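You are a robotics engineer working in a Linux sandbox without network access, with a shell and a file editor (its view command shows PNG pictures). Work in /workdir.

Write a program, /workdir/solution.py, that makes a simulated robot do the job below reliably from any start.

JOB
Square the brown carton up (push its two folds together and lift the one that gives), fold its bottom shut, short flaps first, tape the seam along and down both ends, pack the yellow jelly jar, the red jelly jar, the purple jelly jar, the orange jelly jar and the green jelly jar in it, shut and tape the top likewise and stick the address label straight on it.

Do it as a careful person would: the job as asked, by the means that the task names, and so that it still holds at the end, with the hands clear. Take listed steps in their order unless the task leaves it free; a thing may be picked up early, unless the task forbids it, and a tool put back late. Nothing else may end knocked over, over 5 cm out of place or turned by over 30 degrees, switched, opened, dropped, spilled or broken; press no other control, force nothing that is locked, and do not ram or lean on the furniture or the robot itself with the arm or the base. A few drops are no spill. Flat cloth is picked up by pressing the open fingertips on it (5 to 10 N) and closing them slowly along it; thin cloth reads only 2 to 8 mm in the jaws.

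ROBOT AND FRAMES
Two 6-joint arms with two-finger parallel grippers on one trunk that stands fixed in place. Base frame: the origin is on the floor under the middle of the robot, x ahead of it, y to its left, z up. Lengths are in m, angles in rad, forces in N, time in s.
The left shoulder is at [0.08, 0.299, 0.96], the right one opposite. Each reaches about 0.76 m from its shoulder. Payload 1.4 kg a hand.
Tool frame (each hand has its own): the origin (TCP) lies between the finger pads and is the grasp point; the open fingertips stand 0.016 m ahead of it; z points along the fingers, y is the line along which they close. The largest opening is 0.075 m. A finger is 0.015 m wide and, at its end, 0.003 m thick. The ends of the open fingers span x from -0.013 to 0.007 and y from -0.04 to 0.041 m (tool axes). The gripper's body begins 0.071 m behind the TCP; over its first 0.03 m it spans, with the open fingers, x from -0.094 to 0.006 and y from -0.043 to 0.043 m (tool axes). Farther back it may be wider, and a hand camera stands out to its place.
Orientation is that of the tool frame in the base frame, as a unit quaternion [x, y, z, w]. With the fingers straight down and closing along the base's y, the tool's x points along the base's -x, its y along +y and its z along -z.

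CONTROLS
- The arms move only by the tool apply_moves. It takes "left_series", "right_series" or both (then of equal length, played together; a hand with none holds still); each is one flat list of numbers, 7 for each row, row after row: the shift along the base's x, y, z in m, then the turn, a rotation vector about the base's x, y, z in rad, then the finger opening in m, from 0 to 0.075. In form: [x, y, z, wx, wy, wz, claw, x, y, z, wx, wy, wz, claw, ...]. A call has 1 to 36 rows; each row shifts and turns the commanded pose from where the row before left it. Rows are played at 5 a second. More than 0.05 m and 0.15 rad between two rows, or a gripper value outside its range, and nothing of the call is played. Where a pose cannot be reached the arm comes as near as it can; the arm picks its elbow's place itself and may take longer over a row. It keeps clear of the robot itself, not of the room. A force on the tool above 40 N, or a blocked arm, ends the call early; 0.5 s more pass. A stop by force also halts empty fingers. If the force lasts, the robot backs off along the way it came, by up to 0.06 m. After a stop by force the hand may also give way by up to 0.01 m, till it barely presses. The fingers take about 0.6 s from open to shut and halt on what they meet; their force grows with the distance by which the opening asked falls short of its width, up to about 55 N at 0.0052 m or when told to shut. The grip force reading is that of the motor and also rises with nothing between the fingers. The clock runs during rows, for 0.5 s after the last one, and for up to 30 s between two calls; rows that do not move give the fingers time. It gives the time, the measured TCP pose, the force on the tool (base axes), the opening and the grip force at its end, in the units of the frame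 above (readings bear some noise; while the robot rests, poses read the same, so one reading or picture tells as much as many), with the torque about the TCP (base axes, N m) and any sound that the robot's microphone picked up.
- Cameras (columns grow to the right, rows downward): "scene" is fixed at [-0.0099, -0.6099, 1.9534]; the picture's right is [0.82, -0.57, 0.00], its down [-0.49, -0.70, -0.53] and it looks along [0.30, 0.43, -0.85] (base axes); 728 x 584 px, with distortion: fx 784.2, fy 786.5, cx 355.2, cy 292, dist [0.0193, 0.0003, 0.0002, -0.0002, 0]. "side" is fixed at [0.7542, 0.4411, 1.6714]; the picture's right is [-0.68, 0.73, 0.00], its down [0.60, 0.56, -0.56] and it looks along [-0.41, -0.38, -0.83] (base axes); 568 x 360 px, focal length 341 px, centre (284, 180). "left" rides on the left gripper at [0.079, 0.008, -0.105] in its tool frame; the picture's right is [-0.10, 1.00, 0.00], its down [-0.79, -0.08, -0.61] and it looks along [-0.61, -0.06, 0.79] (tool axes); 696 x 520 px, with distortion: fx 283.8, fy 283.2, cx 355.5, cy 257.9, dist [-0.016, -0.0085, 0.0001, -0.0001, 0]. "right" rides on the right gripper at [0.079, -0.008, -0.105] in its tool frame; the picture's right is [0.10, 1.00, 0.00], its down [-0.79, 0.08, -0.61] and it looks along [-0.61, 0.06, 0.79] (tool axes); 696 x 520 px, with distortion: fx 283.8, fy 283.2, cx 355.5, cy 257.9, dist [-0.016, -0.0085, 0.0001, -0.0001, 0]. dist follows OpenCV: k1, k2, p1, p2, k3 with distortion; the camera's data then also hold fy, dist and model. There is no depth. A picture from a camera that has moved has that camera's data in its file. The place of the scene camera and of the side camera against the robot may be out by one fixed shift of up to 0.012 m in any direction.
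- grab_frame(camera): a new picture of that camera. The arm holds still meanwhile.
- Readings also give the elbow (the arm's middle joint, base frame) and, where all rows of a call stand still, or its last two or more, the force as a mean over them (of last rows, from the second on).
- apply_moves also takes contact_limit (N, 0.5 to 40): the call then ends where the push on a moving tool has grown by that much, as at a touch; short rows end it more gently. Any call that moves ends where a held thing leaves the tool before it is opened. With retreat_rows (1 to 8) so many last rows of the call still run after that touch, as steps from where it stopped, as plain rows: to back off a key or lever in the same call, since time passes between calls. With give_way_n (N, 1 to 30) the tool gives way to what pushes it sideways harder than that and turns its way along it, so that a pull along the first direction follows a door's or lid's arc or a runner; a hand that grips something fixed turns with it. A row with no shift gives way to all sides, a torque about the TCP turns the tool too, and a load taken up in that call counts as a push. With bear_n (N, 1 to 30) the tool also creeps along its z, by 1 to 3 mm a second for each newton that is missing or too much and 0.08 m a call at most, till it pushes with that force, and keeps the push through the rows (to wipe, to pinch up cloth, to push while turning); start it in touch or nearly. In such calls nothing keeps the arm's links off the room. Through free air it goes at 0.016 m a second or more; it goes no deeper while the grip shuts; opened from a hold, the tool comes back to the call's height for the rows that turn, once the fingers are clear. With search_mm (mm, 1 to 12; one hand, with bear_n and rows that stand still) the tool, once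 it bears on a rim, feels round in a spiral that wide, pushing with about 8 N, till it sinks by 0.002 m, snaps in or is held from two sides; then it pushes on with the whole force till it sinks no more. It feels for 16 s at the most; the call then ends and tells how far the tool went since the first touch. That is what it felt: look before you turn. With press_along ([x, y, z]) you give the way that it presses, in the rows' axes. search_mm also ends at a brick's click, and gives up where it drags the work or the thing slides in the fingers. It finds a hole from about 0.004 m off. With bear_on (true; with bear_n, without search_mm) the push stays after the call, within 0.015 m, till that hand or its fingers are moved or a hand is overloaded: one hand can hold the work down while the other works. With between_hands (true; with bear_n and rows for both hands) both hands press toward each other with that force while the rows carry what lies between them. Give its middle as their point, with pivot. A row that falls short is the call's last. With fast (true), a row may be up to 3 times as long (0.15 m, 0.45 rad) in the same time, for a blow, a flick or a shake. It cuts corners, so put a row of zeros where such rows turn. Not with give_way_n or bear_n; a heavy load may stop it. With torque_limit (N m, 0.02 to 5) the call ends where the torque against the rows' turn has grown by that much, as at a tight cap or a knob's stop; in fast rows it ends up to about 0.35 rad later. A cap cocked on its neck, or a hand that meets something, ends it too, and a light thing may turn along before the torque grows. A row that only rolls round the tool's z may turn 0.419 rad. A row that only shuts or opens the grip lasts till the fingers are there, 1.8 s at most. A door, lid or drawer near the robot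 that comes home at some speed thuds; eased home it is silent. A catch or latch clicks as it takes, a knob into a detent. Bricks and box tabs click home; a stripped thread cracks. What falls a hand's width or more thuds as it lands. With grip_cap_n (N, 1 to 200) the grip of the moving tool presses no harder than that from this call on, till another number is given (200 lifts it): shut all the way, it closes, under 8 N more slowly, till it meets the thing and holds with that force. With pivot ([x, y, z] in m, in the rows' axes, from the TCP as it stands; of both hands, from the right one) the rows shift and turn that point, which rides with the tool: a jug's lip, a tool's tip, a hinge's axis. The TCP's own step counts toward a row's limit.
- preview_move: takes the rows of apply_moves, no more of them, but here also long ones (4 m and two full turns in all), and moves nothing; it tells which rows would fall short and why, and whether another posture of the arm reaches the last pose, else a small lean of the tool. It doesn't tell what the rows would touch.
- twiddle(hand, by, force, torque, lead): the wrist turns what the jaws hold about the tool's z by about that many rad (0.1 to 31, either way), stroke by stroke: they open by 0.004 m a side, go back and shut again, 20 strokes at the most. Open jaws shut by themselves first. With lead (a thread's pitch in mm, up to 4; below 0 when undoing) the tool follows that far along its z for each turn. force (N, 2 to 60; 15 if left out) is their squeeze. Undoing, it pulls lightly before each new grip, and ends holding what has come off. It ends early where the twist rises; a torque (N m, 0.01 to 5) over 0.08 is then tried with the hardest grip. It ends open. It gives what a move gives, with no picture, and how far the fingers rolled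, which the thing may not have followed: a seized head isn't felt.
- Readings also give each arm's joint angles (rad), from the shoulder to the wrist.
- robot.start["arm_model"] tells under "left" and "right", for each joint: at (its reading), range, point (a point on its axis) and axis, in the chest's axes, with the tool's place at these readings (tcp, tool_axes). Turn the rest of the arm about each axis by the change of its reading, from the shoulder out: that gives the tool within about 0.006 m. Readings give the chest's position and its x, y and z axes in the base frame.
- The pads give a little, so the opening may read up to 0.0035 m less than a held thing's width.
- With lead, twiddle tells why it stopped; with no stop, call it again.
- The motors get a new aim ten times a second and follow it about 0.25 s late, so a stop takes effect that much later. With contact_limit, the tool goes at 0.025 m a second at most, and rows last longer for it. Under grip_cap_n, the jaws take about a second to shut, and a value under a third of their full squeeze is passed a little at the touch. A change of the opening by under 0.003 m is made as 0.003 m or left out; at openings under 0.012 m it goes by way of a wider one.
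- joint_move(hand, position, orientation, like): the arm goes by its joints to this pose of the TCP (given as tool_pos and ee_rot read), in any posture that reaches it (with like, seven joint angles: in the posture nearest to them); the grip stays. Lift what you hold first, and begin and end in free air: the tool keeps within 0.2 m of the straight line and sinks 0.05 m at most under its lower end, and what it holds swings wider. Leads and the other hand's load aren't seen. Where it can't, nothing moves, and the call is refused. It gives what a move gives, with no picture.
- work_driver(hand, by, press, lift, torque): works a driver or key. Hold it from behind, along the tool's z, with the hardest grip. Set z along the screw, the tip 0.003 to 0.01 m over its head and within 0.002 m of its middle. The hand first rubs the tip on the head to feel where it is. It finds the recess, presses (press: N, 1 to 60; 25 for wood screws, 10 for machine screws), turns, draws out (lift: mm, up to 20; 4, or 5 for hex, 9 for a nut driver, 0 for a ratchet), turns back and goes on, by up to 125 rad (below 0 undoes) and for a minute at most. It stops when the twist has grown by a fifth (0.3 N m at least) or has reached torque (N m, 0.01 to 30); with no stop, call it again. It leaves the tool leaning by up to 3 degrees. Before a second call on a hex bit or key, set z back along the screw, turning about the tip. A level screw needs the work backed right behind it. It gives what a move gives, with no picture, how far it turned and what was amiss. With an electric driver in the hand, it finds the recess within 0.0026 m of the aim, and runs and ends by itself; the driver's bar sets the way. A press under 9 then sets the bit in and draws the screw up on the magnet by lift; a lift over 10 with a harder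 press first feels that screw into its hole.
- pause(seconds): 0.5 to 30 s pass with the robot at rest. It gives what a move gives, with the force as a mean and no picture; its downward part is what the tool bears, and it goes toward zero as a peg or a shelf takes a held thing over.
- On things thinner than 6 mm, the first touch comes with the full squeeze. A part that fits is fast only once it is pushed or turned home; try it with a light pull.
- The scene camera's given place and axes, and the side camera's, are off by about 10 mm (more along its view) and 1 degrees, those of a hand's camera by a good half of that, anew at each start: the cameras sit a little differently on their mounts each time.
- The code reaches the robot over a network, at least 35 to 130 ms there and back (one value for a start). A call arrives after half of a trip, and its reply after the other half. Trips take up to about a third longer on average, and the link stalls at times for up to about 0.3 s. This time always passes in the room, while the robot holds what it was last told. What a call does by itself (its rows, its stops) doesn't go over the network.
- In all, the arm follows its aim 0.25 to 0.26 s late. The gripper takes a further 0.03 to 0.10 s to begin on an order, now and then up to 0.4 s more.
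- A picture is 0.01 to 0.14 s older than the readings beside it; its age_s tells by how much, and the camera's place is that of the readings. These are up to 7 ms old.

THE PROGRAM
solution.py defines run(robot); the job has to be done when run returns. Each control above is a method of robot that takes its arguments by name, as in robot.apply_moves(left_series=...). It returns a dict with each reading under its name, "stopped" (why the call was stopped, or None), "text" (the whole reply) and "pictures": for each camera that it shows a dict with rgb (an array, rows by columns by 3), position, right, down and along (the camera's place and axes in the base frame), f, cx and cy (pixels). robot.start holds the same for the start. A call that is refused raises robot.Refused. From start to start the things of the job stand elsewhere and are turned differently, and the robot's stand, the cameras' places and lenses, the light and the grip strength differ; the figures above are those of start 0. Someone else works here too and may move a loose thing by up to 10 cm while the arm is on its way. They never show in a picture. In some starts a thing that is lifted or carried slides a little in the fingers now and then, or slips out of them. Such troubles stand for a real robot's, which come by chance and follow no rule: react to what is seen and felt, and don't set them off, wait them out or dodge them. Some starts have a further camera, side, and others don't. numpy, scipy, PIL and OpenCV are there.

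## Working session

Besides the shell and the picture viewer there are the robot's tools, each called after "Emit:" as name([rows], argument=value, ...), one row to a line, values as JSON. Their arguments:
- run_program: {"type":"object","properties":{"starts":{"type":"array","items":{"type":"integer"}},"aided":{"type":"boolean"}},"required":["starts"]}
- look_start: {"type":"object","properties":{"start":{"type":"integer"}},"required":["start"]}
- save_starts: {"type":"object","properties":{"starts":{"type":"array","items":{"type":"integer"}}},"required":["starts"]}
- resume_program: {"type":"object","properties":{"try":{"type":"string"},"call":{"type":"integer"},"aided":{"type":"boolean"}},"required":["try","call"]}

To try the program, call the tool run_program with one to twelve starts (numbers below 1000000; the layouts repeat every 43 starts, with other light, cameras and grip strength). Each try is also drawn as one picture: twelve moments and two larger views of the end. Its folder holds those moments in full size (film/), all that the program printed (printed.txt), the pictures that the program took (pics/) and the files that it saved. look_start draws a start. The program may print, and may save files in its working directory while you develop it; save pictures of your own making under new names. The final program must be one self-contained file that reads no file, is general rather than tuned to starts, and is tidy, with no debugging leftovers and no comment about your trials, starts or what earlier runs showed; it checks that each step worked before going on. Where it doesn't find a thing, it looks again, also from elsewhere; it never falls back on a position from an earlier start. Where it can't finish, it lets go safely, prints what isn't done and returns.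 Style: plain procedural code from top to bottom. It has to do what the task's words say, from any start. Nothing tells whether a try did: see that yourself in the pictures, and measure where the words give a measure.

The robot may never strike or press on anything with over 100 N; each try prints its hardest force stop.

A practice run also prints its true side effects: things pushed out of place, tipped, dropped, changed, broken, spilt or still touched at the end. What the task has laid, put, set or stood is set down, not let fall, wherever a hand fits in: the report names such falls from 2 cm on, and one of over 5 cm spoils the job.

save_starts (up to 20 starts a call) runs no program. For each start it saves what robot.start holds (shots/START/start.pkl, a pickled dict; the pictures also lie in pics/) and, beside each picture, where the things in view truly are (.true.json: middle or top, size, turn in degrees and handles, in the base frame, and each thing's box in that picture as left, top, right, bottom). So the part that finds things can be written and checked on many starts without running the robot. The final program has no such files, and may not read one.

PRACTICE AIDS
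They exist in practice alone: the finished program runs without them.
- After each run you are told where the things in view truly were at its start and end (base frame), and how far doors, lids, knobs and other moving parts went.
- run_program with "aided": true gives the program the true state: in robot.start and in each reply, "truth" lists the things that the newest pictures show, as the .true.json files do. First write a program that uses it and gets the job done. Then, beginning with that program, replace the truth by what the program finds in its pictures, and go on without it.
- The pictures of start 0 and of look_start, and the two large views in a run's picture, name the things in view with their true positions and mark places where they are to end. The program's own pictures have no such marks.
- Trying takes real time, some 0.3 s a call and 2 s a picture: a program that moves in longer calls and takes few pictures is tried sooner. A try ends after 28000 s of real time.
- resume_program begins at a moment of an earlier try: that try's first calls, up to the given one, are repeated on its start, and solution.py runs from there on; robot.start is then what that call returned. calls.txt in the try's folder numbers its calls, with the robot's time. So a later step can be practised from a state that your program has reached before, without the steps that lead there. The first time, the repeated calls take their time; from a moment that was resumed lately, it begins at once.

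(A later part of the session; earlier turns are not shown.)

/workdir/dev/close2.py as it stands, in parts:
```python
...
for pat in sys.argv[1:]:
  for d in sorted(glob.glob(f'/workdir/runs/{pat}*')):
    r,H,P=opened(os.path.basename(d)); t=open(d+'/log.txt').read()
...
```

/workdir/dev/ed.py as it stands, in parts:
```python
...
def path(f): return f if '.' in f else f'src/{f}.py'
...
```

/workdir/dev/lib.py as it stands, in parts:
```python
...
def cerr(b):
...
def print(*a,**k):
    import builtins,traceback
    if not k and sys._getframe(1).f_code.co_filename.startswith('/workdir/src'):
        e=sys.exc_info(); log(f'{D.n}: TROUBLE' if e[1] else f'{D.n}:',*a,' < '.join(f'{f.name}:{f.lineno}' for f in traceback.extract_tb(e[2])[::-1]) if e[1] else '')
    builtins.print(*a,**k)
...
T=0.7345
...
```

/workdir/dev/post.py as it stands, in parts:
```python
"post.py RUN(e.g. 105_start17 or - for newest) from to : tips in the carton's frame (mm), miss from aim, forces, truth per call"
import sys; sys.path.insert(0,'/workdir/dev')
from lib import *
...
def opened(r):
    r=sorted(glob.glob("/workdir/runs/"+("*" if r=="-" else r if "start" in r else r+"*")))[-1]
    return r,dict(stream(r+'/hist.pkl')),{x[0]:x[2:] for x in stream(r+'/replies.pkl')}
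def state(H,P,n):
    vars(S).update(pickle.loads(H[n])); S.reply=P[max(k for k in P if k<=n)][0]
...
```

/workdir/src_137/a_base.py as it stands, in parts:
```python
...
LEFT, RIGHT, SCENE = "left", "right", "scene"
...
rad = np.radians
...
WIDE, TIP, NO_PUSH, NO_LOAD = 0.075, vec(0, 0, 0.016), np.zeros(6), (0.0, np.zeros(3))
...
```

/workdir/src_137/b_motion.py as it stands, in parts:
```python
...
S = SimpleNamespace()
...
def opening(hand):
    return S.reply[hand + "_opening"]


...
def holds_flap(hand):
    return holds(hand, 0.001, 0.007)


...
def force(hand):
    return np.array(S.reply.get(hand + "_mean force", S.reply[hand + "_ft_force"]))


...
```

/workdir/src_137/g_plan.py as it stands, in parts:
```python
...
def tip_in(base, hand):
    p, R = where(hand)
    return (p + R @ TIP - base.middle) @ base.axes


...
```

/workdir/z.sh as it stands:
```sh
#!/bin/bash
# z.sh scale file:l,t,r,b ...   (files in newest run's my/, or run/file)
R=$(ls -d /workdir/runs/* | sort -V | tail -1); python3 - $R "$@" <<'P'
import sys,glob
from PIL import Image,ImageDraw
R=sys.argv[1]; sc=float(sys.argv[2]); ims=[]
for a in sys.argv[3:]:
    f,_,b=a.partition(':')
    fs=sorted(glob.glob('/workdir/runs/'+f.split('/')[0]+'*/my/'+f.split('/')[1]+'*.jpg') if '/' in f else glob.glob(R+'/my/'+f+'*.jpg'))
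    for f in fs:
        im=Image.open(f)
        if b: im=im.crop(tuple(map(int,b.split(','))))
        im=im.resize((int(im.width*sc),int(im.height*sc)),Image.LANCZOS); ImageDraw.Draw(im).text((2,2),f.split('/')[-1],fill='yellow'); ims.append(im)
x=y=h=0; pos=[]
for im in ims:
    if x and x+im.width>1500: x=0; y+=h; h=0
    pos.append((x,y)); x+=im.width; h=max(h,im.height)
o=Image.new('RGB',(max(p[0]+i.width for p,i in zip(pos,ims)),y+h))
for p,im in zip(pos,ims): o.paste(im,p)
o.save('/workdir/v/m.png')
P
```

```bash
cd /workdir; cat src/j_close.py; cat src/d_carton.py
```

```text
# ---------------------------------------------------------------- folding the flaps shut

LEFT_FLAP, RIGHT_FLAP, NEAR_FLAP, FAR_FLAP = range(4)
CREASE_MOMENT, FLAP_REST = (0.31, 0.31, 0.46, 0.46), 50
ACROSS_FLAT, ACROSS_WIDE, ONE_FINGER_DOWN = pointing(90, 33, 90), pointing(90, 25), rot_y(-rad(10)) @ pointing(90, 25)
NEAR_CORNER, STRADDLE, ROOF_FORCE, WEDGED = 0.036, vec(-0.0015, -0.028), 16, 87.5
NEAR_TOUCH, LEFT_TOUCH = (0.06, 0.0, pointing(75, 35, 90)), (0.06, HALF_WIDTH - NEAR_CORNER, ACROSS_FLAT)


def at(u, w, z, R, claw=0.0, push=(0, 0, 0)):
    return on(S.box, (u, w, z), R, claw, push)


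def on_flap(flap, angle, r, along, R, claw=0.0, press=0.0, off=0.0):
    """Fingertips on the outside of a flap that stands at this angle, r from its crease; of open jaws, the outer one."""
    out, a, R = (-EX, EX, -EY, EY)[flap], rad(angle), R(angle) if callable(R) else R
    crease = out * HALF_LENGTH - CARD * EZ + along * EY if flap < NEAR_FLAP else out * HALF_WIDTH + along * EX
    face, lies = out * np.cos(a) + EZ * np.sin(a), EZ * np.cos(a) - out * np.sin(a)
    inward = -R[:, 1] * np.sign(R[:, 1] @ out) * claw / 2
    return at(*crease + r * lies + (0.005 + off) * face + inward, R, claw, -press * face)


def loose_angle(flap):
    """The least angle at which the flap may stand; one that is wedged can spring up to where it rests."""
    return min(S.box.flaps[flap], FLAP_REST)


def before_flap(flap, *touch):
    return on_flap(flap, loose_angle(flap), *touch, off=0.025)


def endwise(angle):
    """The right hand's axes on its flap: flatter than the flap's normal, so that the soft wrist gives way toward the flap's edge."""
    return pointing(188, np.interp(angle, (15, 100), (82, 55)))


def set_flap(flap, angle):
    expect(flaps=np.where(np.arange(4) == flap, angle, S.box.flaps))


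def braced(hand, path):
    """The hand's path, and one on which the other hand stays and takes up its level push."""
    p, R, claw, push = S.aim[OTHER[hand]]
    if not busy(OTHER[hand]):
        return {hand: path}
    against = [np.r_[w[3][:2], 0, np.cross(w[0] - p, w[3][:3]) * EZ * holds_flap(OTHER[hand])] for w in path]
    return {hand: path, OTHER[hand]: [(p, R, claw, push * (0, 0, 1, 1, 1, 0) - a) for a in against]}


def fold(hand, flap, *touch, end=90, hold=0, halfway=None):
    """The fingertips follow a flap round its crease; they may then press it down to hold the carton."""
    start = loose_angle(flap)
    moment, ramp = (CREASE_MOMENT[flap], 15) if start < 10 else (0.85 * CREASE_MOMENT[flap], 35)
    move(hand, on_flap(flap, start, *touch, off=0.012), on_flap(flap, start, *touch, off=-0.002), speed=0.06)
    angles = np.linspace(start, end, 9)[1:]
    way = [on_flap(flap, a, *touch, press=moment / touch[0] * np.clip((a - start) / ramp, 0, 1)) for a in angles]
    for k in (0, 2, 4, 6):
        if halfway and k == 4:
            halfway()
        move_both(braced(hand, way[k:k + 2]), speed=0.04)
        if np.linalg.norm(where(hand)[0] - S.aim[hand][0]) > 0.035:
            raise Trouble("a flap did not fold")
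        S.bent[flap] = max(S.bent[flap], angles[k + 1])
    if hold:
        push_with(hand, -hold * EZ)
        settle(hand, within=0.004, most=4)
    note("fold", flap, tip_in(S.box, hand) * 1000, tsum())
    set_flap(flap, end)
    if hold and not -0.006 < tip_in(S.box, hand)[2] < 0.014:
        raise Trouble("a long flap does not lie level under the fingers")


def unfold(hand, flap, *touch):
    """Lets the flap spring up, and stops clear of it."""
    S.trim[hand] = np.zeros(6)
    move(hand, on_flap(flap, FLAP_REST, *touch, off=0.015), speed=0.06)
    set_flap(flap, FLAP_REST)


def square_up():
    """While the right hand holds the far wall, the left one pushes the left flap round till the corners are square."""
    def pusher(skew, off, press):
        a = rad(skew)
        out = vec(-np.sin(a), np.cos(a), 0)
        return on(squared, vec(-HALF_LENGTH - NEAR_CORNER * np.cos(a), HALF_WIDTH - NEAR_CORNER * np.sin(a), 0.058) + off * out, ACROSS_FLAT, 0.0, -press * out)

    skew = S.box.skew
    squared = frame(S.box.middle + S.box.axes @ (HALF_WIDTH * vec(np.cos(rad(skew)), np.sin(rad(skew)) - 1, 0)), S.box.axes)
    travel(LEFT, pusher(skew, 0.04, 0))
    move(LEFT, pusher(skew, 0.006, 0), pusher((skew + 85) / 2, 0.006, 2), pusher(85, 0.006, 2), speed=0.05)
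    expect(x=squared.middle[0], y=squared.middle[1], skew=90)


def pinch_flap(hand, flap, u, r, R, outward=0):
    """Takes a long flap between the jaws, r from its crease, and holds it as it stands or some degrees farther out."""
    def grip(angle, claw):
        side, skew = (1 if flap == FAR_FLAP else -1), rad(S.box.skew)
        crease, bent = vec(u + side * HALF_WIDTH * np.cos(skew), side * (HALF_WIDTH * np.sin(skew) + CARD / 2), 0), rot_x(side * rad(angle))
        return at(*crease + bent @ (r * EZ + R @ TIP), bent @ R, claw)

    for _ in range(3):
        angle = S.box.flaps[flap] - outward
        travel(hand, backed(grip(angle, 0.04), 0.05))
        move(hand, grip(angle, 0.04), speed=0.08)
        settle(hand, within=0.003)
        close(hand)
        if holds_flap(hand):
            return
        let_go_of_flap(hand)
        see_carton(0.01, 4, 3, 6)
    raise Trouble("a flap was missed")


def let_go_of_flap(hand):
    ease(hand)
    move(hand, *[pose(hand, claw=0.02)] * 3)
    shift(hand, -0.07 * S.aim[hand][1][:, 2], speed=0.08)


def hold_far_flap(to_bend):
    """To be bent, the flap is taken by its right end, so flat that the hand rolls past the near flap."""
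    by_end = 0.091 if S.box.under < 45 else 0.1, 0.052, pointing(180, 70)
    if not holds_flap(RIGHT):
        pinch_flap(RIGHT, FAR_FLAP, *(by_end if to_bend else (0.025, FLAP - 0.017, pointing(180, 40))))


def draw_into_place(bent=False):
    """If the standing carton is off the working place, the right hand draws it there by the far flap; of a bent one it lets go."""
    for _ in range(2):
        goal, yaw = working_place(S.box.skew)
        if np.linalg.norm((goal - S.box.middle)[:2]) < 0.014 and abs(yaw - S.box.yaw) < 4.5:
            break
        note("draw")
        hold_far_flap(bent)
        (p, R), Q = where(RIGHT), rot_z(rad(yaw - S.box.yaw))
        move(RIGHT, pose(RIGHT, goal + Q @ (p - S.box.middle * (1, 1, 0)), Q @ R), speed=0.04)
        settle(RIGHT, within=0.003, most=4)
        expect(x=goal[0], y=goal[1], yaw=yaw)
        if bent:
            let_go_of_flap(RIGHT)
        see_carton(0.008, 3, 2, 4)


def bend_left_flap():
    """The right hand holds the far flap meanwhile."""
    fold(LEFT, LEFT_FLAP, *LEFT_TOUCH, end=100)
    unfold(LEFT, LEFT_FLAP, 0.055, 0.02, ACROSS_FLAT)
    shift(LEFT, 0.05 * EZ)
    see_carton(0.008, 3, 2, (8, 3, 3, 3))


def hold_near_flap():
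    pinch_flap(LEFT, NEAR_FLAP, -0.05, 0.066, pointing(90, 4, -90), 5)


def change_holding_hand():
    """The far flap is left leaning outward, or its end would catch the right flap's corner."""
    hold_near_flap()
    if S.box.flaps[FAR_FLAP] > -3:
        turn_far_flap(-14 - 0.8 * max(S.box.flaps[FAR_FLAP], 0))
        set_flap(FAR_FLAP, -3)
    let_go_of_flap(RIGHT)
    see_carton(0.005, 2, 2, (5, 3, 3, 3))


def keep_right_flap_down():
    push_with(RIGHT, -5.5 * EZ)
    settle(RIGHT, within=0.002, most=3, in_depth=True)


def fold_right_flap():
    """The left hand holds the near flap meanwhile. The flap wedges the corners square; the right hand ends keeping it level."""
    touch = 0.062, NEAR_CORNER - HALF_WIDTH, endwise
    travel(RIGHT, before_flap(RIGHT_FLAP, *touch))
    fold(RIGHT, RIGHT_FLAP, *touch, end=100)
    middle = S.box.middle + S.box.axes[:, 0] * HALF_WIDTH * (np.cos(rad(WEDGED)) - np.cos(rad(S.box.skew)))
    expect(x=middle[0], y=middle[1], skew=WEDGED)
    touch = 0.04, 0.005, pointing(188, 68)
    unfold(RIGHT, RIGHT_FLAP, *touch)
    fold(RIGHT, RIGHT_FLAP, *touch, end=88)
    keep_right_flap_down()
    note("kept", tip_in(S.box, RIGHT) * 1000, force(RIGHT), terr(S.box), tsum())


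def straddling():
    """The left hand with one short flap under each finger."""
    return at(*S.straddle, -0.003, ACROSS_WIDE, WIDE, (0, 0, -4.2))


def short_of_straddle():
    return S.straddle[0] - tip_in(S.box, LEFT)[0]


def slide_to_straddle():
    """The left hand slides along its flap, in small steps so as not to slip off it, and then sets its other finger down."""
    lead = 0
    for _ in range(8):
        move(LEFT, *[at(*S.straddle + (lead, 0), 0.005, ONE_FINGER_DOWN, WIDE, (0, 0, -3.2))] * 2, speed=0.02)
        if short_of_straddle() < 0.0012:
            see_carton(0.006, 2, 0, 2)
            if short_of_straddle() < 0.0025:
                break
        lead += min(0.7 * short_of_straddle(), 0.003)
    note("slid", tip_in(S.box, LEFT) * 1000, lead * 1000, tip_in(S.box, RIGHT) * 1000, terr(S.box), tsum())
    move(LEFT, straddling(), speed=0.02)


def right_flap_is_held():
    """If it is not, it lifts the right hand as soon as that stops pushing."""
    ease(RIGHT)
    note("eased", miss(RIGHT)[2] * 1000, tsum())
    return miss(RIGHT)[2] > -0.004


def straddle_short_flaps():
    """The left hand folds its flap and slides on till it holds the right one too; the empty carton gives way a little."""
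    S.straddle = STRADDLE + (0.002 * (S.box.under < 45) + (0, 0.002, -0.002)[S.attempt % 3], 0)
    let_go_of_flap(LEFT)
    touch = 0.065, STRADDLE[1], ONE_FINGER_DOWN, WIDE
    travel(LEFT, before_flap(LEFT_FLAP, *touch))
    see_carton(0.005, 2, 1, (6, 4, 2, 2))
    fold(LEFT, LEFT_FLAP, *touch, end=92)
    slide_to_straddle()
    while not right_flap_is_held() and S.straddle[0] < 0.007:
        keep_right_flap_down()
        S.straddle = S.straddle + (0.003, 0)
        slide_to_straddle()
    move(RIGHT, at(0.11, 0, 0.02, pointing(188, 68)), at(0.15, 0.02, 0.06, pointing(180, 68), 0.04), speed=0.07)
    expect(flaps=[96, 96, *S.box.flaps[2:]])
    see_carton(0.005, 2, 0, 2)
    note("straddle", tip_in(S.box, LEFT) * 1000, terr(S.box), tsum())
    if abs(short_of_straddle()) > 0.007:
        raise Trouble("the fingers do not hold both short flaps")


def press_short_flaps():
    """They lie under the bent far flap already; the left hand comes down on them from above."""
    travel(LEFT, at(*S.straddle - (0, 0.02), 0.06, ACROSS_WIDE, WIDE))
    move(LEFT, at(*S.straddle, 0.02, ACROSS_WIDE, WIDE), speed=0.04)
    settle(LEFT)
    move(LEFT, straddling(), speed=0.02)
    expect(flaps=[96, 96, *S.box.flaps[2:]])


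def turn_far_flap(angle):
    """The right hand, which grips the far flap, bends it about its crease."""
    (p, R), crease, u = where(RIGHT), S.box.middle + HALF_WIDTH * S.box.axes[:, 1], S.box.axes[:, 0]
    push, by = S.aim[RIGHT][3] * (1, 1, 0, 0, 0, 1) + np.r_[-2 * EZ, 0.35 * np.sign(angle) * u], angle - S.box.flaps[FAR_FLAP]
    for a in np.linspace(0, rad(by), 2 + int(abs(by) / 22))[1:]:
        move(RIGHT, (crease + turn(u * a) @ (p - crease), turn(u * a) @ R, 0.0, push), speed=0.04)
        S.bent[FAR_FLAP] = max(S.bent[FAR_FLAP], angle - by + np.degrees(a))
        note("far", miss(RIGHT)[:3] * 1000, round(opening(RIGHT) * 1000, 1))
        if not holds_flap(RIGHT) or np.linalg.norm(miss(RIGHT)[:3]) > 0.012:
            raise Trouble("the far flap is jammed")
    set_flap(FAR_FLAP, angle)


def fold_near_flap(halfway=None):
    travel(LEFT, before_flap(NEAR_FLAP, *NEAR_TOUCH))
    fold(LEFT, NEAR_FLAP, *NEAR_TOUCH, hold=15, halfway=halfway)


def bend_long_flaps():
    """The far flap keeps the short ones down till the near one is over them, and then makes way for it."""
    hold_far_flap(True)
    move(LEFT, straddling(), speed=0.02)
    turn_far_flap(47 if S.bent[FAR_FLAP] and S.attempt % 2 else 56)
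    ease(LEFT)
    move(LEFT, *[at(*S.straddle - (0, w), z, ACROSS_WIDE, WIDE) for w, z in ((0, 0.01), (0.02, 0.05), (0.04, 0.1))], speed=0.06)
    fold_near_flap(lambda: turn_far_flap(42))
    let_go_of_flap(RIGHT)
    expect(flaps=[90, 90, 90, 27])
    see_carton(0.005, 2, 0, (0, 0, 3, 6))


def shut_far_flap():
    touch = 0.058, 0.07, pointing(205, 50)
    travel(RIGHT, before_flap(FAR_FLAP, *touch))
    fold(RIGHT, FAR_FLAP, *touch, hold=14)


def shut_near_flap():
    """The left hand ends holding both long flaps down near the left end, and the right one lets go."""
    touch = 0.056, -0.065, pointing(90, 8, -90), 0.036
    travel(LEFT, before_flap(NEAR_FLAP, *touch))
    see_carton(0.005, 2, 0, (0, 0, 6, 3))
    fold(LEFT, NEAR_FLAP, *touch, hold=ROOF_FORCE)
    if busy(RIGHT):
        ease(RIGHT)
        shift(RIGHT, S.box.axes @ (0.04, 0.02, 0.06), speed=0.06)
    see_carton(0.005, 2)


# ---------------------------------------------------------------- the carton's shape
# Its frame: u along the seam, w across it, z out of the opening that is worked on, origin in that opening's middle.
# Flaps, in this order: at -u, +u (the short ones), -w, +w (the long ones); they stand at 0 and lie shut at 90 degrees.

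HALF_LENGTH, HALF_WIDTH, WALL, FLAP, CARD = 0.11, 0.075, 0.101, 0.076, 0.0035
CLUTTER, BACK = 0.075, 0.7
LYING, STANDING = 90, 0


def carton(x, y, table, yaw, skew, flaps, stance, under):
    """The carton at rest on the table, with its walls and flaps as boxes."""
    across = vec(np.cos(rad(skew)), np.sin(rad(skew)), 0)
    aslant = vec(across[1], -across[0], 0)
    parts = []
    for k, (to, along, half, out) in enumerate([(-HALF_LENGTH * EX, across, HALF_WIDTH, -aslant), (HALF_LENGTH * EX, across, HALF_WIDTH, aslant),
                                                (-HALF_WIDTH * across, EX, HALF_LENGTH, -EY), (HALF_WIDTH * across, EX, HALF_LENGTH, EY)]):
        sunk = CARD * (k < 2)
        parts.append((to + out * CARD / 2 - EZ * WALL / 2, (along, EZ, out), (half, WALL / 2 - sunk)))
        for up, a, hinge in ((EZ, rad(flaps[k]), 0), (-EZ, rad(under), WALL)):
            lies, face = up * np.cos(a) - out * np.sin(a), out * np.cos(a) + up * np.sin(a)
            parts.append((to - EZ * hinge - up * sunk + face * CARD / 2 + lies * FLAP / 2, (along, lies, face), (half - 0.003, FLAP / 2)))
    axes = rot_z(rad(yaw)) @ rot_x(rad(stance))
    height = CARD + (HALF_WIDTH * across[1] if stance == LYING else WALL + (FLAP - CARD) * (under < 45))
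    middle = vec(x, y, table + height)
    boxes = [(middle + axes @ m, axes @ np.array(A).T, vec(*half, CARD / 2)) for m, A, half in parts]
    return SimpleNamespace(middle=middle, axes=axes, table=table, yaw=yaw, skew=skew, flaps=np.array(flaps, float),
                           stance=stance, under=under, boxes=boxes)


def body(box):
    return box.middle - box.axes[:, 2] * WALL / 2


def carton_boxes():
    return S.box.boxes if S.box else []
```

```bash
cd /workdir; awk -F: '$1>=660 && $1<=730' runs/137_start193/log.txt | cut -c1-170; echo; awk -F: '$1>=120 && $1<=220' runs/137_start246/log.txt | cut -c1-170; python3 dev/post.py 137_start193 688 697
```

```text
662: close green 0.75 [-0.589 -0.546 0.131]
663: reach [-0.453 0.228 0.962]
670: see 0.54 (0.411,0.005) t-0 y-114 s90 [0 0 0 0] | err[0 2 3] y0.5 s-3 t90 bb90 rw87
674: in [-0.1 -0.9 2.4] [4 2 3] err[0 2 3] y0.5 s-3 t90
675: in [1.3 0.1 0.3] [4 0 3] err[0 2 3] y0.5 s-3 t90
677: in [-0.137 -0.911 0.363] [3 0 3] err[0 2 3] y0.5 s-3 t90
679: down [-2.1 -0.2 -1.4] [ 0.8 1.2 -2.2] [3 -1 3]
682: STEP 9 shutting and taping the top 1007 1458
691: see 0.49 (0.412,0.006) t0 y-114 s90 [0 0 0 0] | err[-1 2 3] y0.5 s-3 t90 fb90 rb90 rw87
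696: TROUBLE shut and tape: a flap did not fold fold:1551 < bend_left_flap:1635 < fold_short_flaps:2623 < fold_shut:2636 < shut_and_tape:2651 < persist:2599
708: see 0.66 (0.411,0.005) t-0 y-114 s92 [36 1 3 0] | err[0 1 3] y0.4 s-1 t90 lb90 lt33 rw87
717: see 0.49 (0.412,0.005) t0 y-114 s92 [36 1 3 0] | err[0 2 3] y0.7 s-1 t90 fb90 lb90 lt33 rw87
722: TROUBLE shut and tape: a flap did not fold fold:1551 < bend_left_flap:1635 < fold_short_flaps:2623 < fold_shut:2636 < shut_and_tape:2651 < persist:2599

126: fold 0 [-62. 50.4 17.3] bb3 bt4 fb-4 lb18 rw70
132: see 0.40 (0.429,0.032) t0 y-118 s90 [38 10 7 1] | err[31 -5 -3] y-0.0 s22 t91 fb-3 lb15 rw68
135: see 0.56 (0.449,0.057) t0 y-119 s68 [23 7 2 0] | err[-2 1 -3] y0.1 s-0 t91 fb-3 lb15 rw68
135: see 0.24 (0.365,0.017) t1 y-98 s86 [ 8 -2 0 -1] | err[145 21 -18] y20.8 s18 t91 fb-3 lb15 rw68
135: draw
140: see 0.56 (0.446,0.053) t0 y-118 s64 [21 4 -2 0] | err[-1 1 -2] y-0.5 s-0 t90 fb-4 lb15 rw64
145: far [ 1. -2.9 0.9] 2.6
152: see 0.37 (0.452,0.044) t0 y-118 s60 [ 17 -1 -10 2] | err[-5 -2 -4] y0.3 s1 t84 bb-5 fb-7 lb14 rw59
155: see 0.37 (0.453,0.043) t0 y-117 s59 [ 18 -3 -14 3] | err[-5 -1 -4] y0.7 s-0 t84 bb-5 fb-7 lb14 rw59
155: see 0.26 (0.404,0.066) t-1 y-150 s70 [10 6 -1 0] | err[32 9 -91] y-31.7 s10 t84 bb-5 fb-7 lb14 rw59
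161: fold 1 [ 57.9 -41.1 -7.5] fb-8 ft2 lb14 rw100
166: TROUBLE shut and tape: a flap did not fold fold:1551 < fold_right_flap:1669 < fold_short_flaps:2626 < fold_shut:2636 < shut_and_tape:2651 < persist:2599
178: see 0.71 (0.480,0.107) t0 y-103 s67 [55 59 -3 -1] | err[0 0 0] y0.3 s-0 t90 fb-4 lb15
178: draw
188: see 0.62 (0.455,0.062) t0 y-120 s57 [51 50 -5 3] | err[-3 1 -1] y0.2 s-0 t90 fb-6 lb14 rw57
195: fold 0 [-59.1 49.4 4.1] lb82 rw87
201: see 0.64 (0.425,0.033) t0 y-120 s84 [45 50 -1 2] | err[-1 1 0] y-0.3 s-0 t90 fb-2 lb47 rw85
206: far [ 2.1 2.1 -1.1] 2.6
213: see 0.50 (0.430,0.021) t0 y-119 s76 [39 53 -8 2] | err[-4 0 -1] y0.9 s-0 t87 bb-4 fb-9 lb41 rw77
216: TROUBLE shut and tape: a flap did not fold fold:1551 < fold_right_flap:1664 < fold_short_flaps:2626 < fold_shut:2636 < shut_and_tape:2651 < persist:2599
692 fold L[-119 37 57] e[-6 -2 0] r1 F[-1 1 0] o0 R[16 77 46] e[1 -1 0] r1 F[1 -1 0] o3 | err[-1 2 3] y0.5 s-3 t90 fb90 lb90 rw87
693 fold L[-84 35 54] e[5 -4 1] r2 F[-4 -4 2] o0 R[15 77 47] e[-1 0 1] r1 F[7 -1 -1] o2 | err[-1 1 3] y0.5 s-3 t90 fb90 lb90 lt33 rw87
694 fold L[-67 36 41] e[0 -3 2] r1 F[-3 2 5] o0 R[15 77 46] e[-1 0 0] r1 F[4 1 1] o2 | err[0 1 3] y0.5 s-3 t90 lb90 lt51 rw87
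695 fold L[-68 46 30] e[-15 7 13] r3 F[-4 0 6] o0 | err[0 1 3] y0.5 s-3 t90 fb90 lb90 lt58 rw87
696 fold L[-75 61 22] e[-25 22 31] r8 F[-3 -1 10] o0 | err[-1 1 3] y0.5 s-3 t90 fb90 lb90 lt61 rw87
697 ease L[-76 61 20] e[-26 22 29] r8 F[-5 -3 6] o0 | err[-1 1 3] y0.5 s-3 t90 fb90 lb90 lt61 rw87
```

```bash
cd /workdir; awk -F: '$1>=60 && $1<=125' runs/137_start246/log.txt | cut -c1-170; python3 dev/post.py 137_start246 116 131 | cut -c1-200;  python3 dev/post.py 137_start246 201 217 | cut -c1-200; ./z.sh 0.7 137_start193/689 137_start193/690 137_start193/707 137_start246/130 137_start246/131 137_start246/212
```

```text
62: see 0.70 (0.430,0.064) t0 y-91 s2 [0 0 0 0] | err[-3 0 2] y0.3 s0 t0 rw2
62: slide [0. 0. 0.] 1.23
68: see 0.67 (0.434,0.060) t-0 y-91 s2 [0 0 0 0] | err[1 0 -2] y0.4 s0 t0
74: lip 13.429566026837536 [-68.8 87.3 5. ]
79: see 0.67 (0.438,0.060) t-1 y-91 s2 [0 0 0 0] | err[0 -2 0] y-0.1 s0 t0
85: fold [ -64.9 -113.1 92.6] [-0.8 -6. 0.5]
86: fold [-65.6 53.6 144.7] [-1.6 -2.9 0. ]
94: see 0.63 (0.449,0.095) t0 y-97 s45 [-1 2 0 -1] | err[1 0 -2] y0.6 s0 t0 rw45
94: see 0.25 (0.441,0.069) t-4 y-98 s2 [1 0 2 1] | err[28 -54 2] y0.1 s-43 t0 rw45
99: see 0.59 (0.448,0.094) t-0 y-97 s45 [ 0 4 -1 -2] | err[3 0 -1] y0.7 s0 t0 rw45
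99: place 0.45699019671156976 0.05885884502130378 -118
102: swing 0.03741846732655161
113: see 0.47 (0.445,0.049) t0 y-118 s51 [-2 7 -2 -3] | err[4 1 -4] y0.0 s-1 t92 bb2 rw52
113: STEP 2 shutting and taping the bottom 171 309
113: draw
119: see 0.45 (0.453,0.054) t0 y-118 s54 [ 1 7 4 -1] | err[3 1 -5] y0.4 s-1 t92 bb2 rw56
120 travel L[-123 57 63] e[-3 2 5] r1 F[0 -1 0] o0 R[49 65 56] e[2 1 1] r0 F[2 -1 0] o3 | err[3 1 -5] y0.4 s-1 t92 bb2 rw56
121 square_up L[-128 44 57] e[-9 5 -1] r1 F[-4 2 2] o0 R[4 77 54] e[1 -1 0] r1 F[2 0 1] o3 | err[27 -1 -4] y-0.6 s16 t91 lb13 rw74
122 fold L[-130 44 57] e[-18 5 0] r3 F[-4 2 1] o0 | err[26 0 -4] y-0.6 s15 t91 lb10 rw75
123 fold L[-85 41 54] e[4 2 1] r1 F[-2 -4 0] o0 R[2 76 54] e[-1 -1 0] r1 F[3 0 -1] o3 | err[15 3 -4] y0.4 s6 t90 fb-2 lb43 rw84
124 fold L[-53 26 24] e[14 -13 -14] r5 F[-1 -2 0] o0 R[-6 81 56] e[-9 4 1] r2 F[6 -4 -5] o3 | err[44 -9 -1] y0.4 s18 t88 fb-3 lb17 rw72
125 fold L[-56 39 19] e[-3 0 2] r3 F[0 1 8] o0 R[-3 83 52] e[-6 6 -2] r1 F[-2 1 0] o3 | err[42 -12 -3] y1.4 s20 t90 fb-5 lb19 rw70
126 fold L[-62 50 17] e[-12 11 26] r6 F[3 -4 13] o0 R[-3 85 53] e[-6 8 -2] r2 F[-6 4 0] o3 | err[43 -16 -3] y2.4 s20 t91 bb3 bt4 fb-4 lb18 rw70
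127 unfold L[-78 20 42] e[3 0 -5] r1 F[-1 4 0] o0 R[-2 80 52] e[-6 3 -2] r1 F[-1 1 1] o3 | err[44 -9 -3] y0.4 s22 t91 fb-3 lb15 rw68
128 bend_left_fl L[-79 21 92] e[2 1 -5] r0 F[0 -4 -3] o0 | err[44 -9 -3] y0.4 s22 t91 fb-3 lb15 rw68
203 travel L[-58 -89 100] e[-1 0 0] r1 F[0 -2 -1] o40 R[24 77 41] e[3 -2 -1] r1 F[0 0 0] o3 | err[-1 1 -1] y-0.3 s-0 t90 fb-2 lb46 rw85
204 pinch_flap L[-57 -80 52] e[0 1 2] r1 F[0 -1 0] o40 | err[-1 1 -1] y-0.3 s-0 t90 fb-2 lb46 rw85
205 close L[-58 -80 52] e[-1 0 2] r0 F[-1 0 1] o3 R[24 78 41] e[3 -1 -1] r1 F[0 0 0] o3 | err[-1 -1 0] y-0.3 s-0 t90 fb-10 lb41 rw84
206 turn_far_fla R[27 88 40] e[3 -1 1] r1 F[3 -2 0] o3 | err[-2 -1 0] y-0.3 s1 t90 bb-14 fb-10 lb41 rw83
207 ease L[-59 -80 53] e[-1 0 3] r0 F[-1 0 2] o3 R[25 90 40] e[1 1 2] r1 F[3 -3 -1] o3 | err[-2 -3 -1] y-0.3 s1 t90 bb-14 fb-10 lb41 rw84
208 let_go_of_fl L[-59 -78 53] e[-2 2 3] r0 F[0 0 0] o3 R[26 88 40] e[2 -2 2] r1 F[-1 1 1] o20 | err[-2 -5 -1] y-0.3 s1 t90 bb-4 fb-10 lb41 rw83
209 let_go_of_fl L[-58 -74 54] e[-1 6 4] r1 F[1 1 0] o2 R[69 95 82] e[-3 -9 -6] r2 F[0 -2 -1] o20 | err[-11 -11 -2] y-0.3 s8 t87 bb-4 fb-9 lb41 rw77
214 travel L[-68 -88 52] e[-2 1 3] r0 F[0 -1 4] o2 R[75 -30 74] e[-7 9 15] r3 F[-2 3 2] o0 | err[-3 7 1] y0.9 s-0 t88 fb-9 lb41 rw77
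215 fold R[55 -29 72] e[-10 10 33] r7 F[3 0 4] o0 | err[-3 7 1] y0.9 s-1 t88 fb-8 lb41 rb11 rw77
216 fold L[-67 -88 52] e[-1 1 2] r0 F[0 0 2] o2 R[44 -28 68] e[-13 11 38] r8 F[3 0 7] o0 | err[-2 7 1] y0.9 s-1 t88 fb-8 lb41 rb16 rw78
217 ease | err[-1 7 1] y0.9 s-2 t88 fb-8 lb41 rb17 rw78
```

View /workdir/v/m.png

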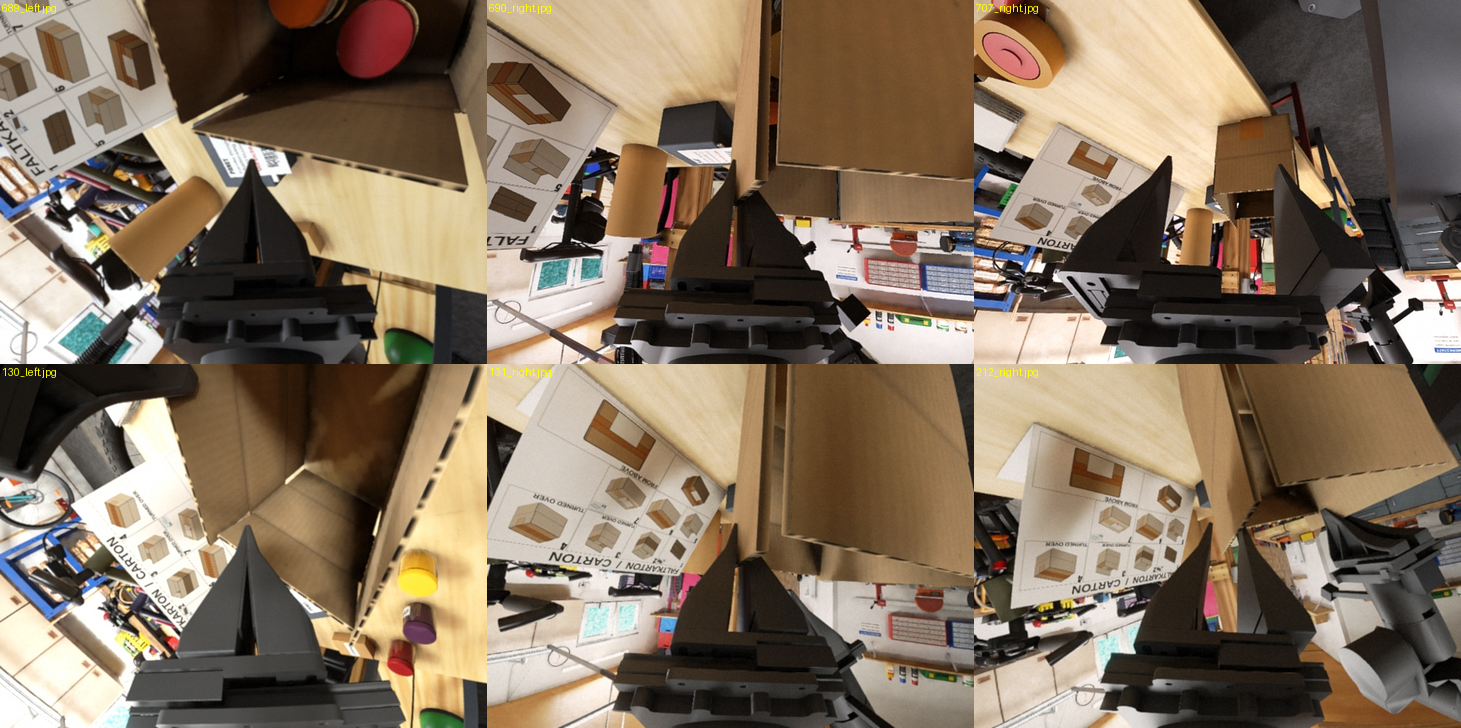

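```bash
cd /workdir; cat > dev/folds.py <<'P'
"folds.py NNN…: first left-flap folds: per stretch true flap angle, miss, normal force"
import sys; sys.path.insert(0,'/workdir/dev')
from post import *
import re
for pat in sys.argv[1:]:
  for d in sorted(glob.glob(f'/workdir/runs/{pat}*')):
    r,H,P=opened(os.path.basename(d)); ns=sorted(P); seen=set()
    for i,n in enumerate(ns):
        if P[n][1]!='fold' or P[ns[i-1]][1]=='fold' or n not in H: continue
        state(H,P,n); t=tip_in(S.box,LEFT); top=S.box.under>45
        if not(t[0]<-70 and t[1]>15 and holds_flap(RIGHT)) or top in seen: continue
        seen.add(top); o=f"{os.path.basename(d).replace('start','')} {'T' if top else 'B'} {n}"; e=cerr(S.box)
        if e is not None: o+=f" u{e[0]-75*np.sin(rad(e[4])):.0f} s{S.box.skew-e[4]:.0f}"
        for m in range(n+1,n+5):
            if m not in P or P[m][1]!='fold': break
            state(H,P,m); T={x['name'][13:]:x['now'] for x in S.reply['truth'] if 'now' in x}; a=T.get('left top flap' if top else 'left bottom flap',np.nan)
            t=tip_in(S.box,LEFT); f=force(LEFT)@S.box.axes; ms=(t-(S.aim[LEFT][0]+S.aim[LEFT][1]@TIP-S.box.middle)@S.box.axes)*1000
            o+=f" |{a:.0f} {np.hypot(f[0],f[2]):.0f}N {ms[0]:.0f},{ms[1]:.0f},{ms[2]:.0f}"
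        print(o)
P
python3 dev/folds.py 137 135
```

```text
(no output)
```

```bash
cd /workdir; python3 - <<'P'
import sys; sys.path.insert(0,'/workdir/dev')
from post import *
r,H,P=opened('137_start193')
for n in range(688,694):
    if n in P: state(H,P,n); print(n,P[n][1],tip_in(S.box,LEFT),holds_flap(RIGHT),opening(RIGHT),S.aim[RIGHT][2])
P
grep -n "def holds" -A4 src/*.py | head -30
```

```text
692 fold [-0.119  0.037  0.057] True 0.0026 0.0
693 fold [-0.084  0.035  0.054] True 0.0024 0.0
src/b_motion.py:60:def holds(hand, least, most):
src/b_motion.py-61-    return least < opening(hand) < most and S.reply[hand + "_gripper_force"] > 10
src/b_motion.py-62-
src/b_motion.py-63-
src/b_motion.py:64:def holds_flap(hand):
src/b_motion.py-65-    return holds(hand, 0.001, 0.007)
src/b_motion.py-66-
src/b_motion.py-67-
src/b_motion.py-68-def busy(hand):
--
src/l_tape.py:20:def holds_gun(hand):
src/l_tape.py-21-    return holds(hand, 0.015, 0.03)
src/l_tape.py-22-
src/l_tape.py-23-
src/l_tape.py-24-def check_gun(hand):
--
src/n_jars.py:25:def holds_jar(hand):
src/n_jars.py-26-    return holds(hand, 0.04, 0.053)
src/n_jars.py-27-
src/n_jars.py-28-
src/n_jars.py-29-def check_jar(hand):
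```

```bash
cd /workdir; sed -i 's/t\[0\]<-70 and t\[1\]>15/t[0]<-0.07 and t[1]>0.015/' dev/folds.py; python3 dev/folds.py 137 135
```

```text
137_193 B 187 u-0 s70 |35 6N -2,-0,-3 |54 6N -5,-0,0 |75 5N -6,1,2 |100 6N -7,0,2
137_193 T 692 u2 s93 |33 4N 5,-4,1 |51 6N 0,-3,2 |58 7N -15,7,13 |61 10N -25,22,31
137_240 B 113 u-6 s66 |30 8N -2,-4,-3 |50 4N -4,-2,-0 |70 5N -5,-1,3 |97 5N -5,-2,2
137_240 T 602 u1 s91 |34 4N 3,-5,-5 |57 5N 4,-7,-5 |80 4N 1,-8,-7 |107 4N -5,-8,-9
137_241 B 112 u-4 s68 |32 4N 3,-1,-3 |53 5N -1,-3,-3 |75 4N -3,-2,-0 |104 4N -5,-2,-2
137_241 T 580 u0 s92 |36 5N 6,-3,-5 |58 4N 6,-6,-6 |81 5N 2,-5,-8 |106 2N -2,-5,-8
137_242 B 188 u4 s75 |41 1N 13,-0,3 |16 1N 15,-15,-13 |18 9N -3,-3,-0 |18 14N -13,8,25
137_242 T 796 u0 s92 |32 5N 3,-2,-4 |56 4N 4,-6,-5 |79 4N 1,-6,-6 |107 4N -5,-7,-8
137_243 B 242 u-3 s66 |35 6N -1,-0,-4 |55 5N -3,-1,-2 |75 5N -4,-1,0 |100 5N -6,-2,-0
137_243 T 749 u1 s91 |36 5N 8,-2,-1 |58 5N 9,-7,-4 |80 4N 6,-7,-6 |103 4N 0,-7,-6
137_245 B 110 u-4 s60 |32 5N 1,-1,-3 |51 6N -2,-1,-2 |67 6N -4,-1,4 |96 6N -4,-1,0
137_245 T 566 u1 s92 |32 4N 5,-1,-2 |55 5N 7,-7,-3 |66 11N 0,-8,5 |79 12N 2,-7,15
137_246 B 122 u6 s75 |43 2N 4,2,1 |17 1N 14,-13,-14 |19 8N -3,-0,2 |18 13N -12,11,26
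137_251 B 148 u-10 s66 |29 7N -1,-3,-2 |48 7N -5,-2,-0 |69 7N -6,0,5 |100 5N -5,-1,1
137_251 T 621 u-1 s91 |32 4N 2,-2,-5 |57 5N 4,-7,-4 |80 3N 2,-8,-7 |108 4N -4,-8,-9
137_252 B 117 u-3 s73 |32 4N -5,0,-3 |54 7N -6,-0,-2 |75 5N -6,1,-1 |104 5N -8,1,-3
137_252 T 827 u-2 s91 |2 11N -27,-0,1 |2 17N -46,5,15
137_254 B 133 u-4 s64 |31 5N -4,-2,-4 |52 6N -6,-1,-3 |74 6N -6,-1,-2 |102 5N -7,-0,-3
137_254 T 597 u1 s91 |34 3N 4,-1,-5 |57 5N 5,-4,-5 |80 3N 1,-4,-7 |104 5N -4,-5,-8
137_256 B 131 u-3 s74 |31 4N 1,0,-3 |60 3N 6,-5,-6 |82 5N 1,-6,-7 |109 2N -3,-6,-7
137_256 T 571 u2 s93 |36 5N 5,-4,-4 |59 5N 8,-7,-4 |81 3N 4,-8,-7 |108 2N -2,-8,-9
137_257 B 137 u-4 s66 |30 7N -1,-2,-1 |51 6N -4,-2,-1 |70 5N -7,-2,4 |99 6N -8,-2,1
137_257 T 794 u1 s92 |33 5N 2,-1,-6 |58 4N 6,-5,-5 |82 3N 3,-5,-8 |107 4N -3,-6,-8
135_136 B 113 u2 s73 |38 4N 1,1,-3 |60 4N 4,-1,-2 |78 4N -0,-1,-1 |102 5N -5,-1,-3
135_136 T 646 u-0 s92 |30 6N 0,1,-2 |47 6N -5,1,1 |77 4N -2,-3,-4 |105 3N -5,-3,-5
135_140 B 153 u1 s74 |32 7N -7,-1,-5 |55 6N -6,-1,-2 |76 5N -8,-1,-1 |103 4N -11,-1,-2
135_140 T 576 u-0 s92 |34 5N 3,-2,-5 |59 4N 6,-8,-6 |82 4N 2,-8,-9 |107 5N -3,-9,-9
135_141 B 137 u1 s63 |31 6N -3,-1,-1 |51 6N -4,-1,-0 |72 5N -6,-0,2 |100 5N -7,-0,-1
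135_141 T 587 u1 s92 |33 4N 4,-5,-2 |58 4N 8,-10,-4 |79 3N 4,-11,-6 |102 5N -1,-11,-5
135_173 B 158 u-1 s70 |36 5N 3,-0,-5 |54 6N -1,-2,-1 |77 5N -3,-2,-2 |105 6N -6,-3,-4
135_173 T 709 u-0 s91 |28 4N -1,-4,-5 |56 5N 5,-8,-5 |80 4N 2,-8,-6 |106 4N -4,-9,-8
135_186 B 126 u-2 s74 |35 5N 2,-0,-4 |61 5N 7,-6,-5 |80 4N 2,-7,-5 |102 6N -3,-7,-4
135_186 T 571 u-1 s91 |34 5N 4,-2,-4 |58 3N 7,-7,-6 |80 3N 3,-7,-7 |104 4N -2,-8,-8
135_187 B 138 u-3 s61 |31 6N -2,-0,-3 |50 6N -5,-0,-1 |70 5N -6,1,3 |96 5N -6,1,3
135_187 T 636 u-1 s92 |32 4N 5,-2,-1 |55 3N 6,-7,-2 |78 3N 3,-8,-5 |103 3N -3,-8,-5
135_188 B 112 u-2 s74 |37 4N 5,0,-2 |61 5N 7,-5,-6 |82 3N 2,-6,-8 |105 6N -4,-6,-7
135_188 T 574 u-1 s92 |34 5N 4,-3,-5 |58 3N 8,-6,-4 |80 3N 3,-6,-7 |104 4N -1,-7,-8
135_189 B 91 u-0 s70 |29 6N -6,-2,-4 |52 5N -8,-1,-3 |74 6N -9,-1,1 |105 4N -11,-0,-2
135_189 T 625 u2 s93 |34 5N 6,-2,-1 |57 4N 7,-6,-1 |81 4N 5,-6,-6 |104 4N -2,-6,-4
135_192 B 108 u-1 s57 |28 7N -4,1,-0 |46 6N -8,-1,2 |68 7N -6,1,4 |92 5N -5,1,4
135_192 T 722 u1 s92 |32 4N 5,-2,-5 |56 4N 6,-7,-5 |79 3N 3,-7,-8 |104 5N -2,-8,-9
135_193 B 186 u1 s70 |35 7N -3,-0,-4 |55 5N -2,1,1 |75 6N -3,2,2 |100 5N -3,1,0
135_194 B 208 u-2 s60 |30 4N -2,0,-0 |49 7N -5,-0,1 |70 5N -5,1,4 |94 6N -6,3,4
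135_194 T 720 u0 s91 |36 5N 7,-3,-4 |57 5N 8,-6,-1 |78 3N 6,-7,-4 |100 3N 1,-6,-3
135_196 B 134 u-3 s65 |31 5N -2,-1,-3 |52 4N -5,-2,-2 |73 3N -5,-0,1 |102 5N -6,-1,-1
135_196 T 561 u0 s92 |36 5N 7,-4,-4 |60 4N 9,-7,-5 |82 3N 5,-8,-9 |106 4N -1,-8,-8
```

```bash
cd /workdir; for a in "252 160 206" "252 285 313" "252 900 934" "242 300 328" "193 255 275"; do set -- $a; echo "== $1"; awk -F: -v a=$2 -v b=$3 '$1>=a && $1<=b' runs/137_start$1/log.txt | grep "slid\|eased\|straddle\|far\|kept\|TROU" | cut -c1-150; done; python3 dev/post.py 137_start252 824 829 | cut -c1-200;  grep "^8[23][0-9]: see" runs/137_start252/log.txt
```

```text
== 252
162: kept [69.5 4.9 5.9] [ 0.1 -1.8 9. ] err[7 4 2] y-0.6 s0 t90 bb-5 fb-10 lb52 rb84 rw87
191: slid [ 10.4 -32.4 -2.2] 16.9261511644948 [79.8 -1.3 -7.7] err[-1 4 0] y0.2 s-1 t90 bb-5 lb77 rb112 rw87
193: eased 3.473208223842663 bb-5 lb54 rb102 rw87
198: straddle [ 5.5 -32.3 -10.8] err[-2 3 2] y0.0 s-1 t90 bb-5 ft2 lb54 rb102 rw87
203: far [2.8 2.3 0. ] 3.2
204: far [-1.7 -0.9 0. ] 11.8
204: TROUBLE shut and tape: the far flap is jammed turn_far_flap:1743 < bend_long_flaps:1756 < fold_shut:2640 < shut_and_tape:2651 < persist:2599
== 252
299: slid [ 3.7 -32. 0.1] 16.618460032401934 [65.6 8.9 -0.2] err[0 3 2] y-0.4 s0 t90 lb87 rb98 rw87
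301: eased 1.2016668000964286 fb-3 lb69 rb99 rw87
306: straddle [ 5.5 -31. -6.6] err[-1 2 2] y-0.6 s0 t90 fb-3 lb66 rb99 rw87
311: far [2.5 2.8 0. ] 3.0
312: far [-0.2 1.3 0. ] 9.2
312: TROUBLE shut and tape: the far flap is jammed turn_far_flap:1743 < bend_long_flaps:1756 < fold_shut:2640 < shut_and_tape:2651 < persist:2599
== 252
919: slid [ 1.1 -31.7 0.8] 11.268307505117546 [65.1 3.8 4.3] err[2 2 3] y-0.0 s-1 t90 bb90 fb90 ft-2 lt95 rt90 rw89
921: eased 1.2719754789125837 bb90 fb90 ft-2 lt71 rt95 rw89
926: straddle [ 6.8 -33.2 -4.5] err[-2 2 3] y-0.7 s-1 t90 bb90 fb90 ft-2 lt71 rt95 rw89
932: far [0.1 4. 0. ] 3.2
933: far [-6.8 7.2 0. ] 10.6
933: TROUBLE shut and tape: the far flap is jammed turn_far_flap:1743 < bend_long_flaps:1756 < fold_shut:2640 < shut_and_tape:2651 < persist:2599
== 242
314: slid [ 0.2 -32.5 1.8] 14.087895107451446 [69.5 11.5 -1.2] err[1 4 0] y1.0 s-0 t90 lb94 rb100 rw87
316: eased 1.4757081769823257 lb76 rb96 rw87
321: straddle [ 2.5 -33.7 -4.3] err[0 2 0] y0.2 s-0 t90 ft3 lb75 rb96 rw87
326: far [-1.3 1. 0. ] 2.7
327: far [-4. 3.3 0. ] 7.8
327: TROUBLE shut and tape: the far flap is jammed turn_far_flap:1743 < bend_long_flaps:1756 < fold_shut:2640 < shut_and_tape:2651 < persist:2599
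== 193
258: straddle [ -1.4 -30.6 -3.9] err[-1 3 2] y-0.6 s1 t88 bb-3 lb98 rb97 rw87
264: far [-2.4 -0.4 0. ] 2.6
265: far [-2. 0.7 0. ] 2.6
266: far [-2.5 -0.1 0. ] 2.6
273: far [-0.7 -1.5 0.2] 2.8
274: TROUBLE shut and tape: a flap did not fold fold:1551 < fold_near_flap:1749 < bend_long_flaps:1759 < fold_shut:2640 < shut_and_tape:2651 < persist
827 fold L[-119 39 54] e[-6 0 -2] r1 F[0 -2 -1] o0 R[16 75 48] e[1 1 1] r0 F[2 0 -1] o2 | err[-3 0 3] y0.0 s-1 t90 fb90 ft3 lb90
828 fold L[-117 39 54] e[-27 0 1] r4 F[-10 0 5] o0 R[17 76 48] e[2 1 1] r1 F[6 0 1] o2 | err[-3 0 3] y0.0 s-1 t90 fb90 ft3 lb90 lt2
829 fold L[-114 44 55] e[-46 5 15] r8 F[-12 -3 12] o0 R[18 77 48] e[3 2 1] r1 F[8 -2 1] o2 | err[-6 -3 3] y0.0 s-1 t90 fb90 ft3 lb90 lt2
826: see 0.56 (0.421,0.023) t-0 y-118 s90 [-1 4 -1 2] | err[-3 0 3] y0.0 s-1 t90 fb90 ft3 lb90
```

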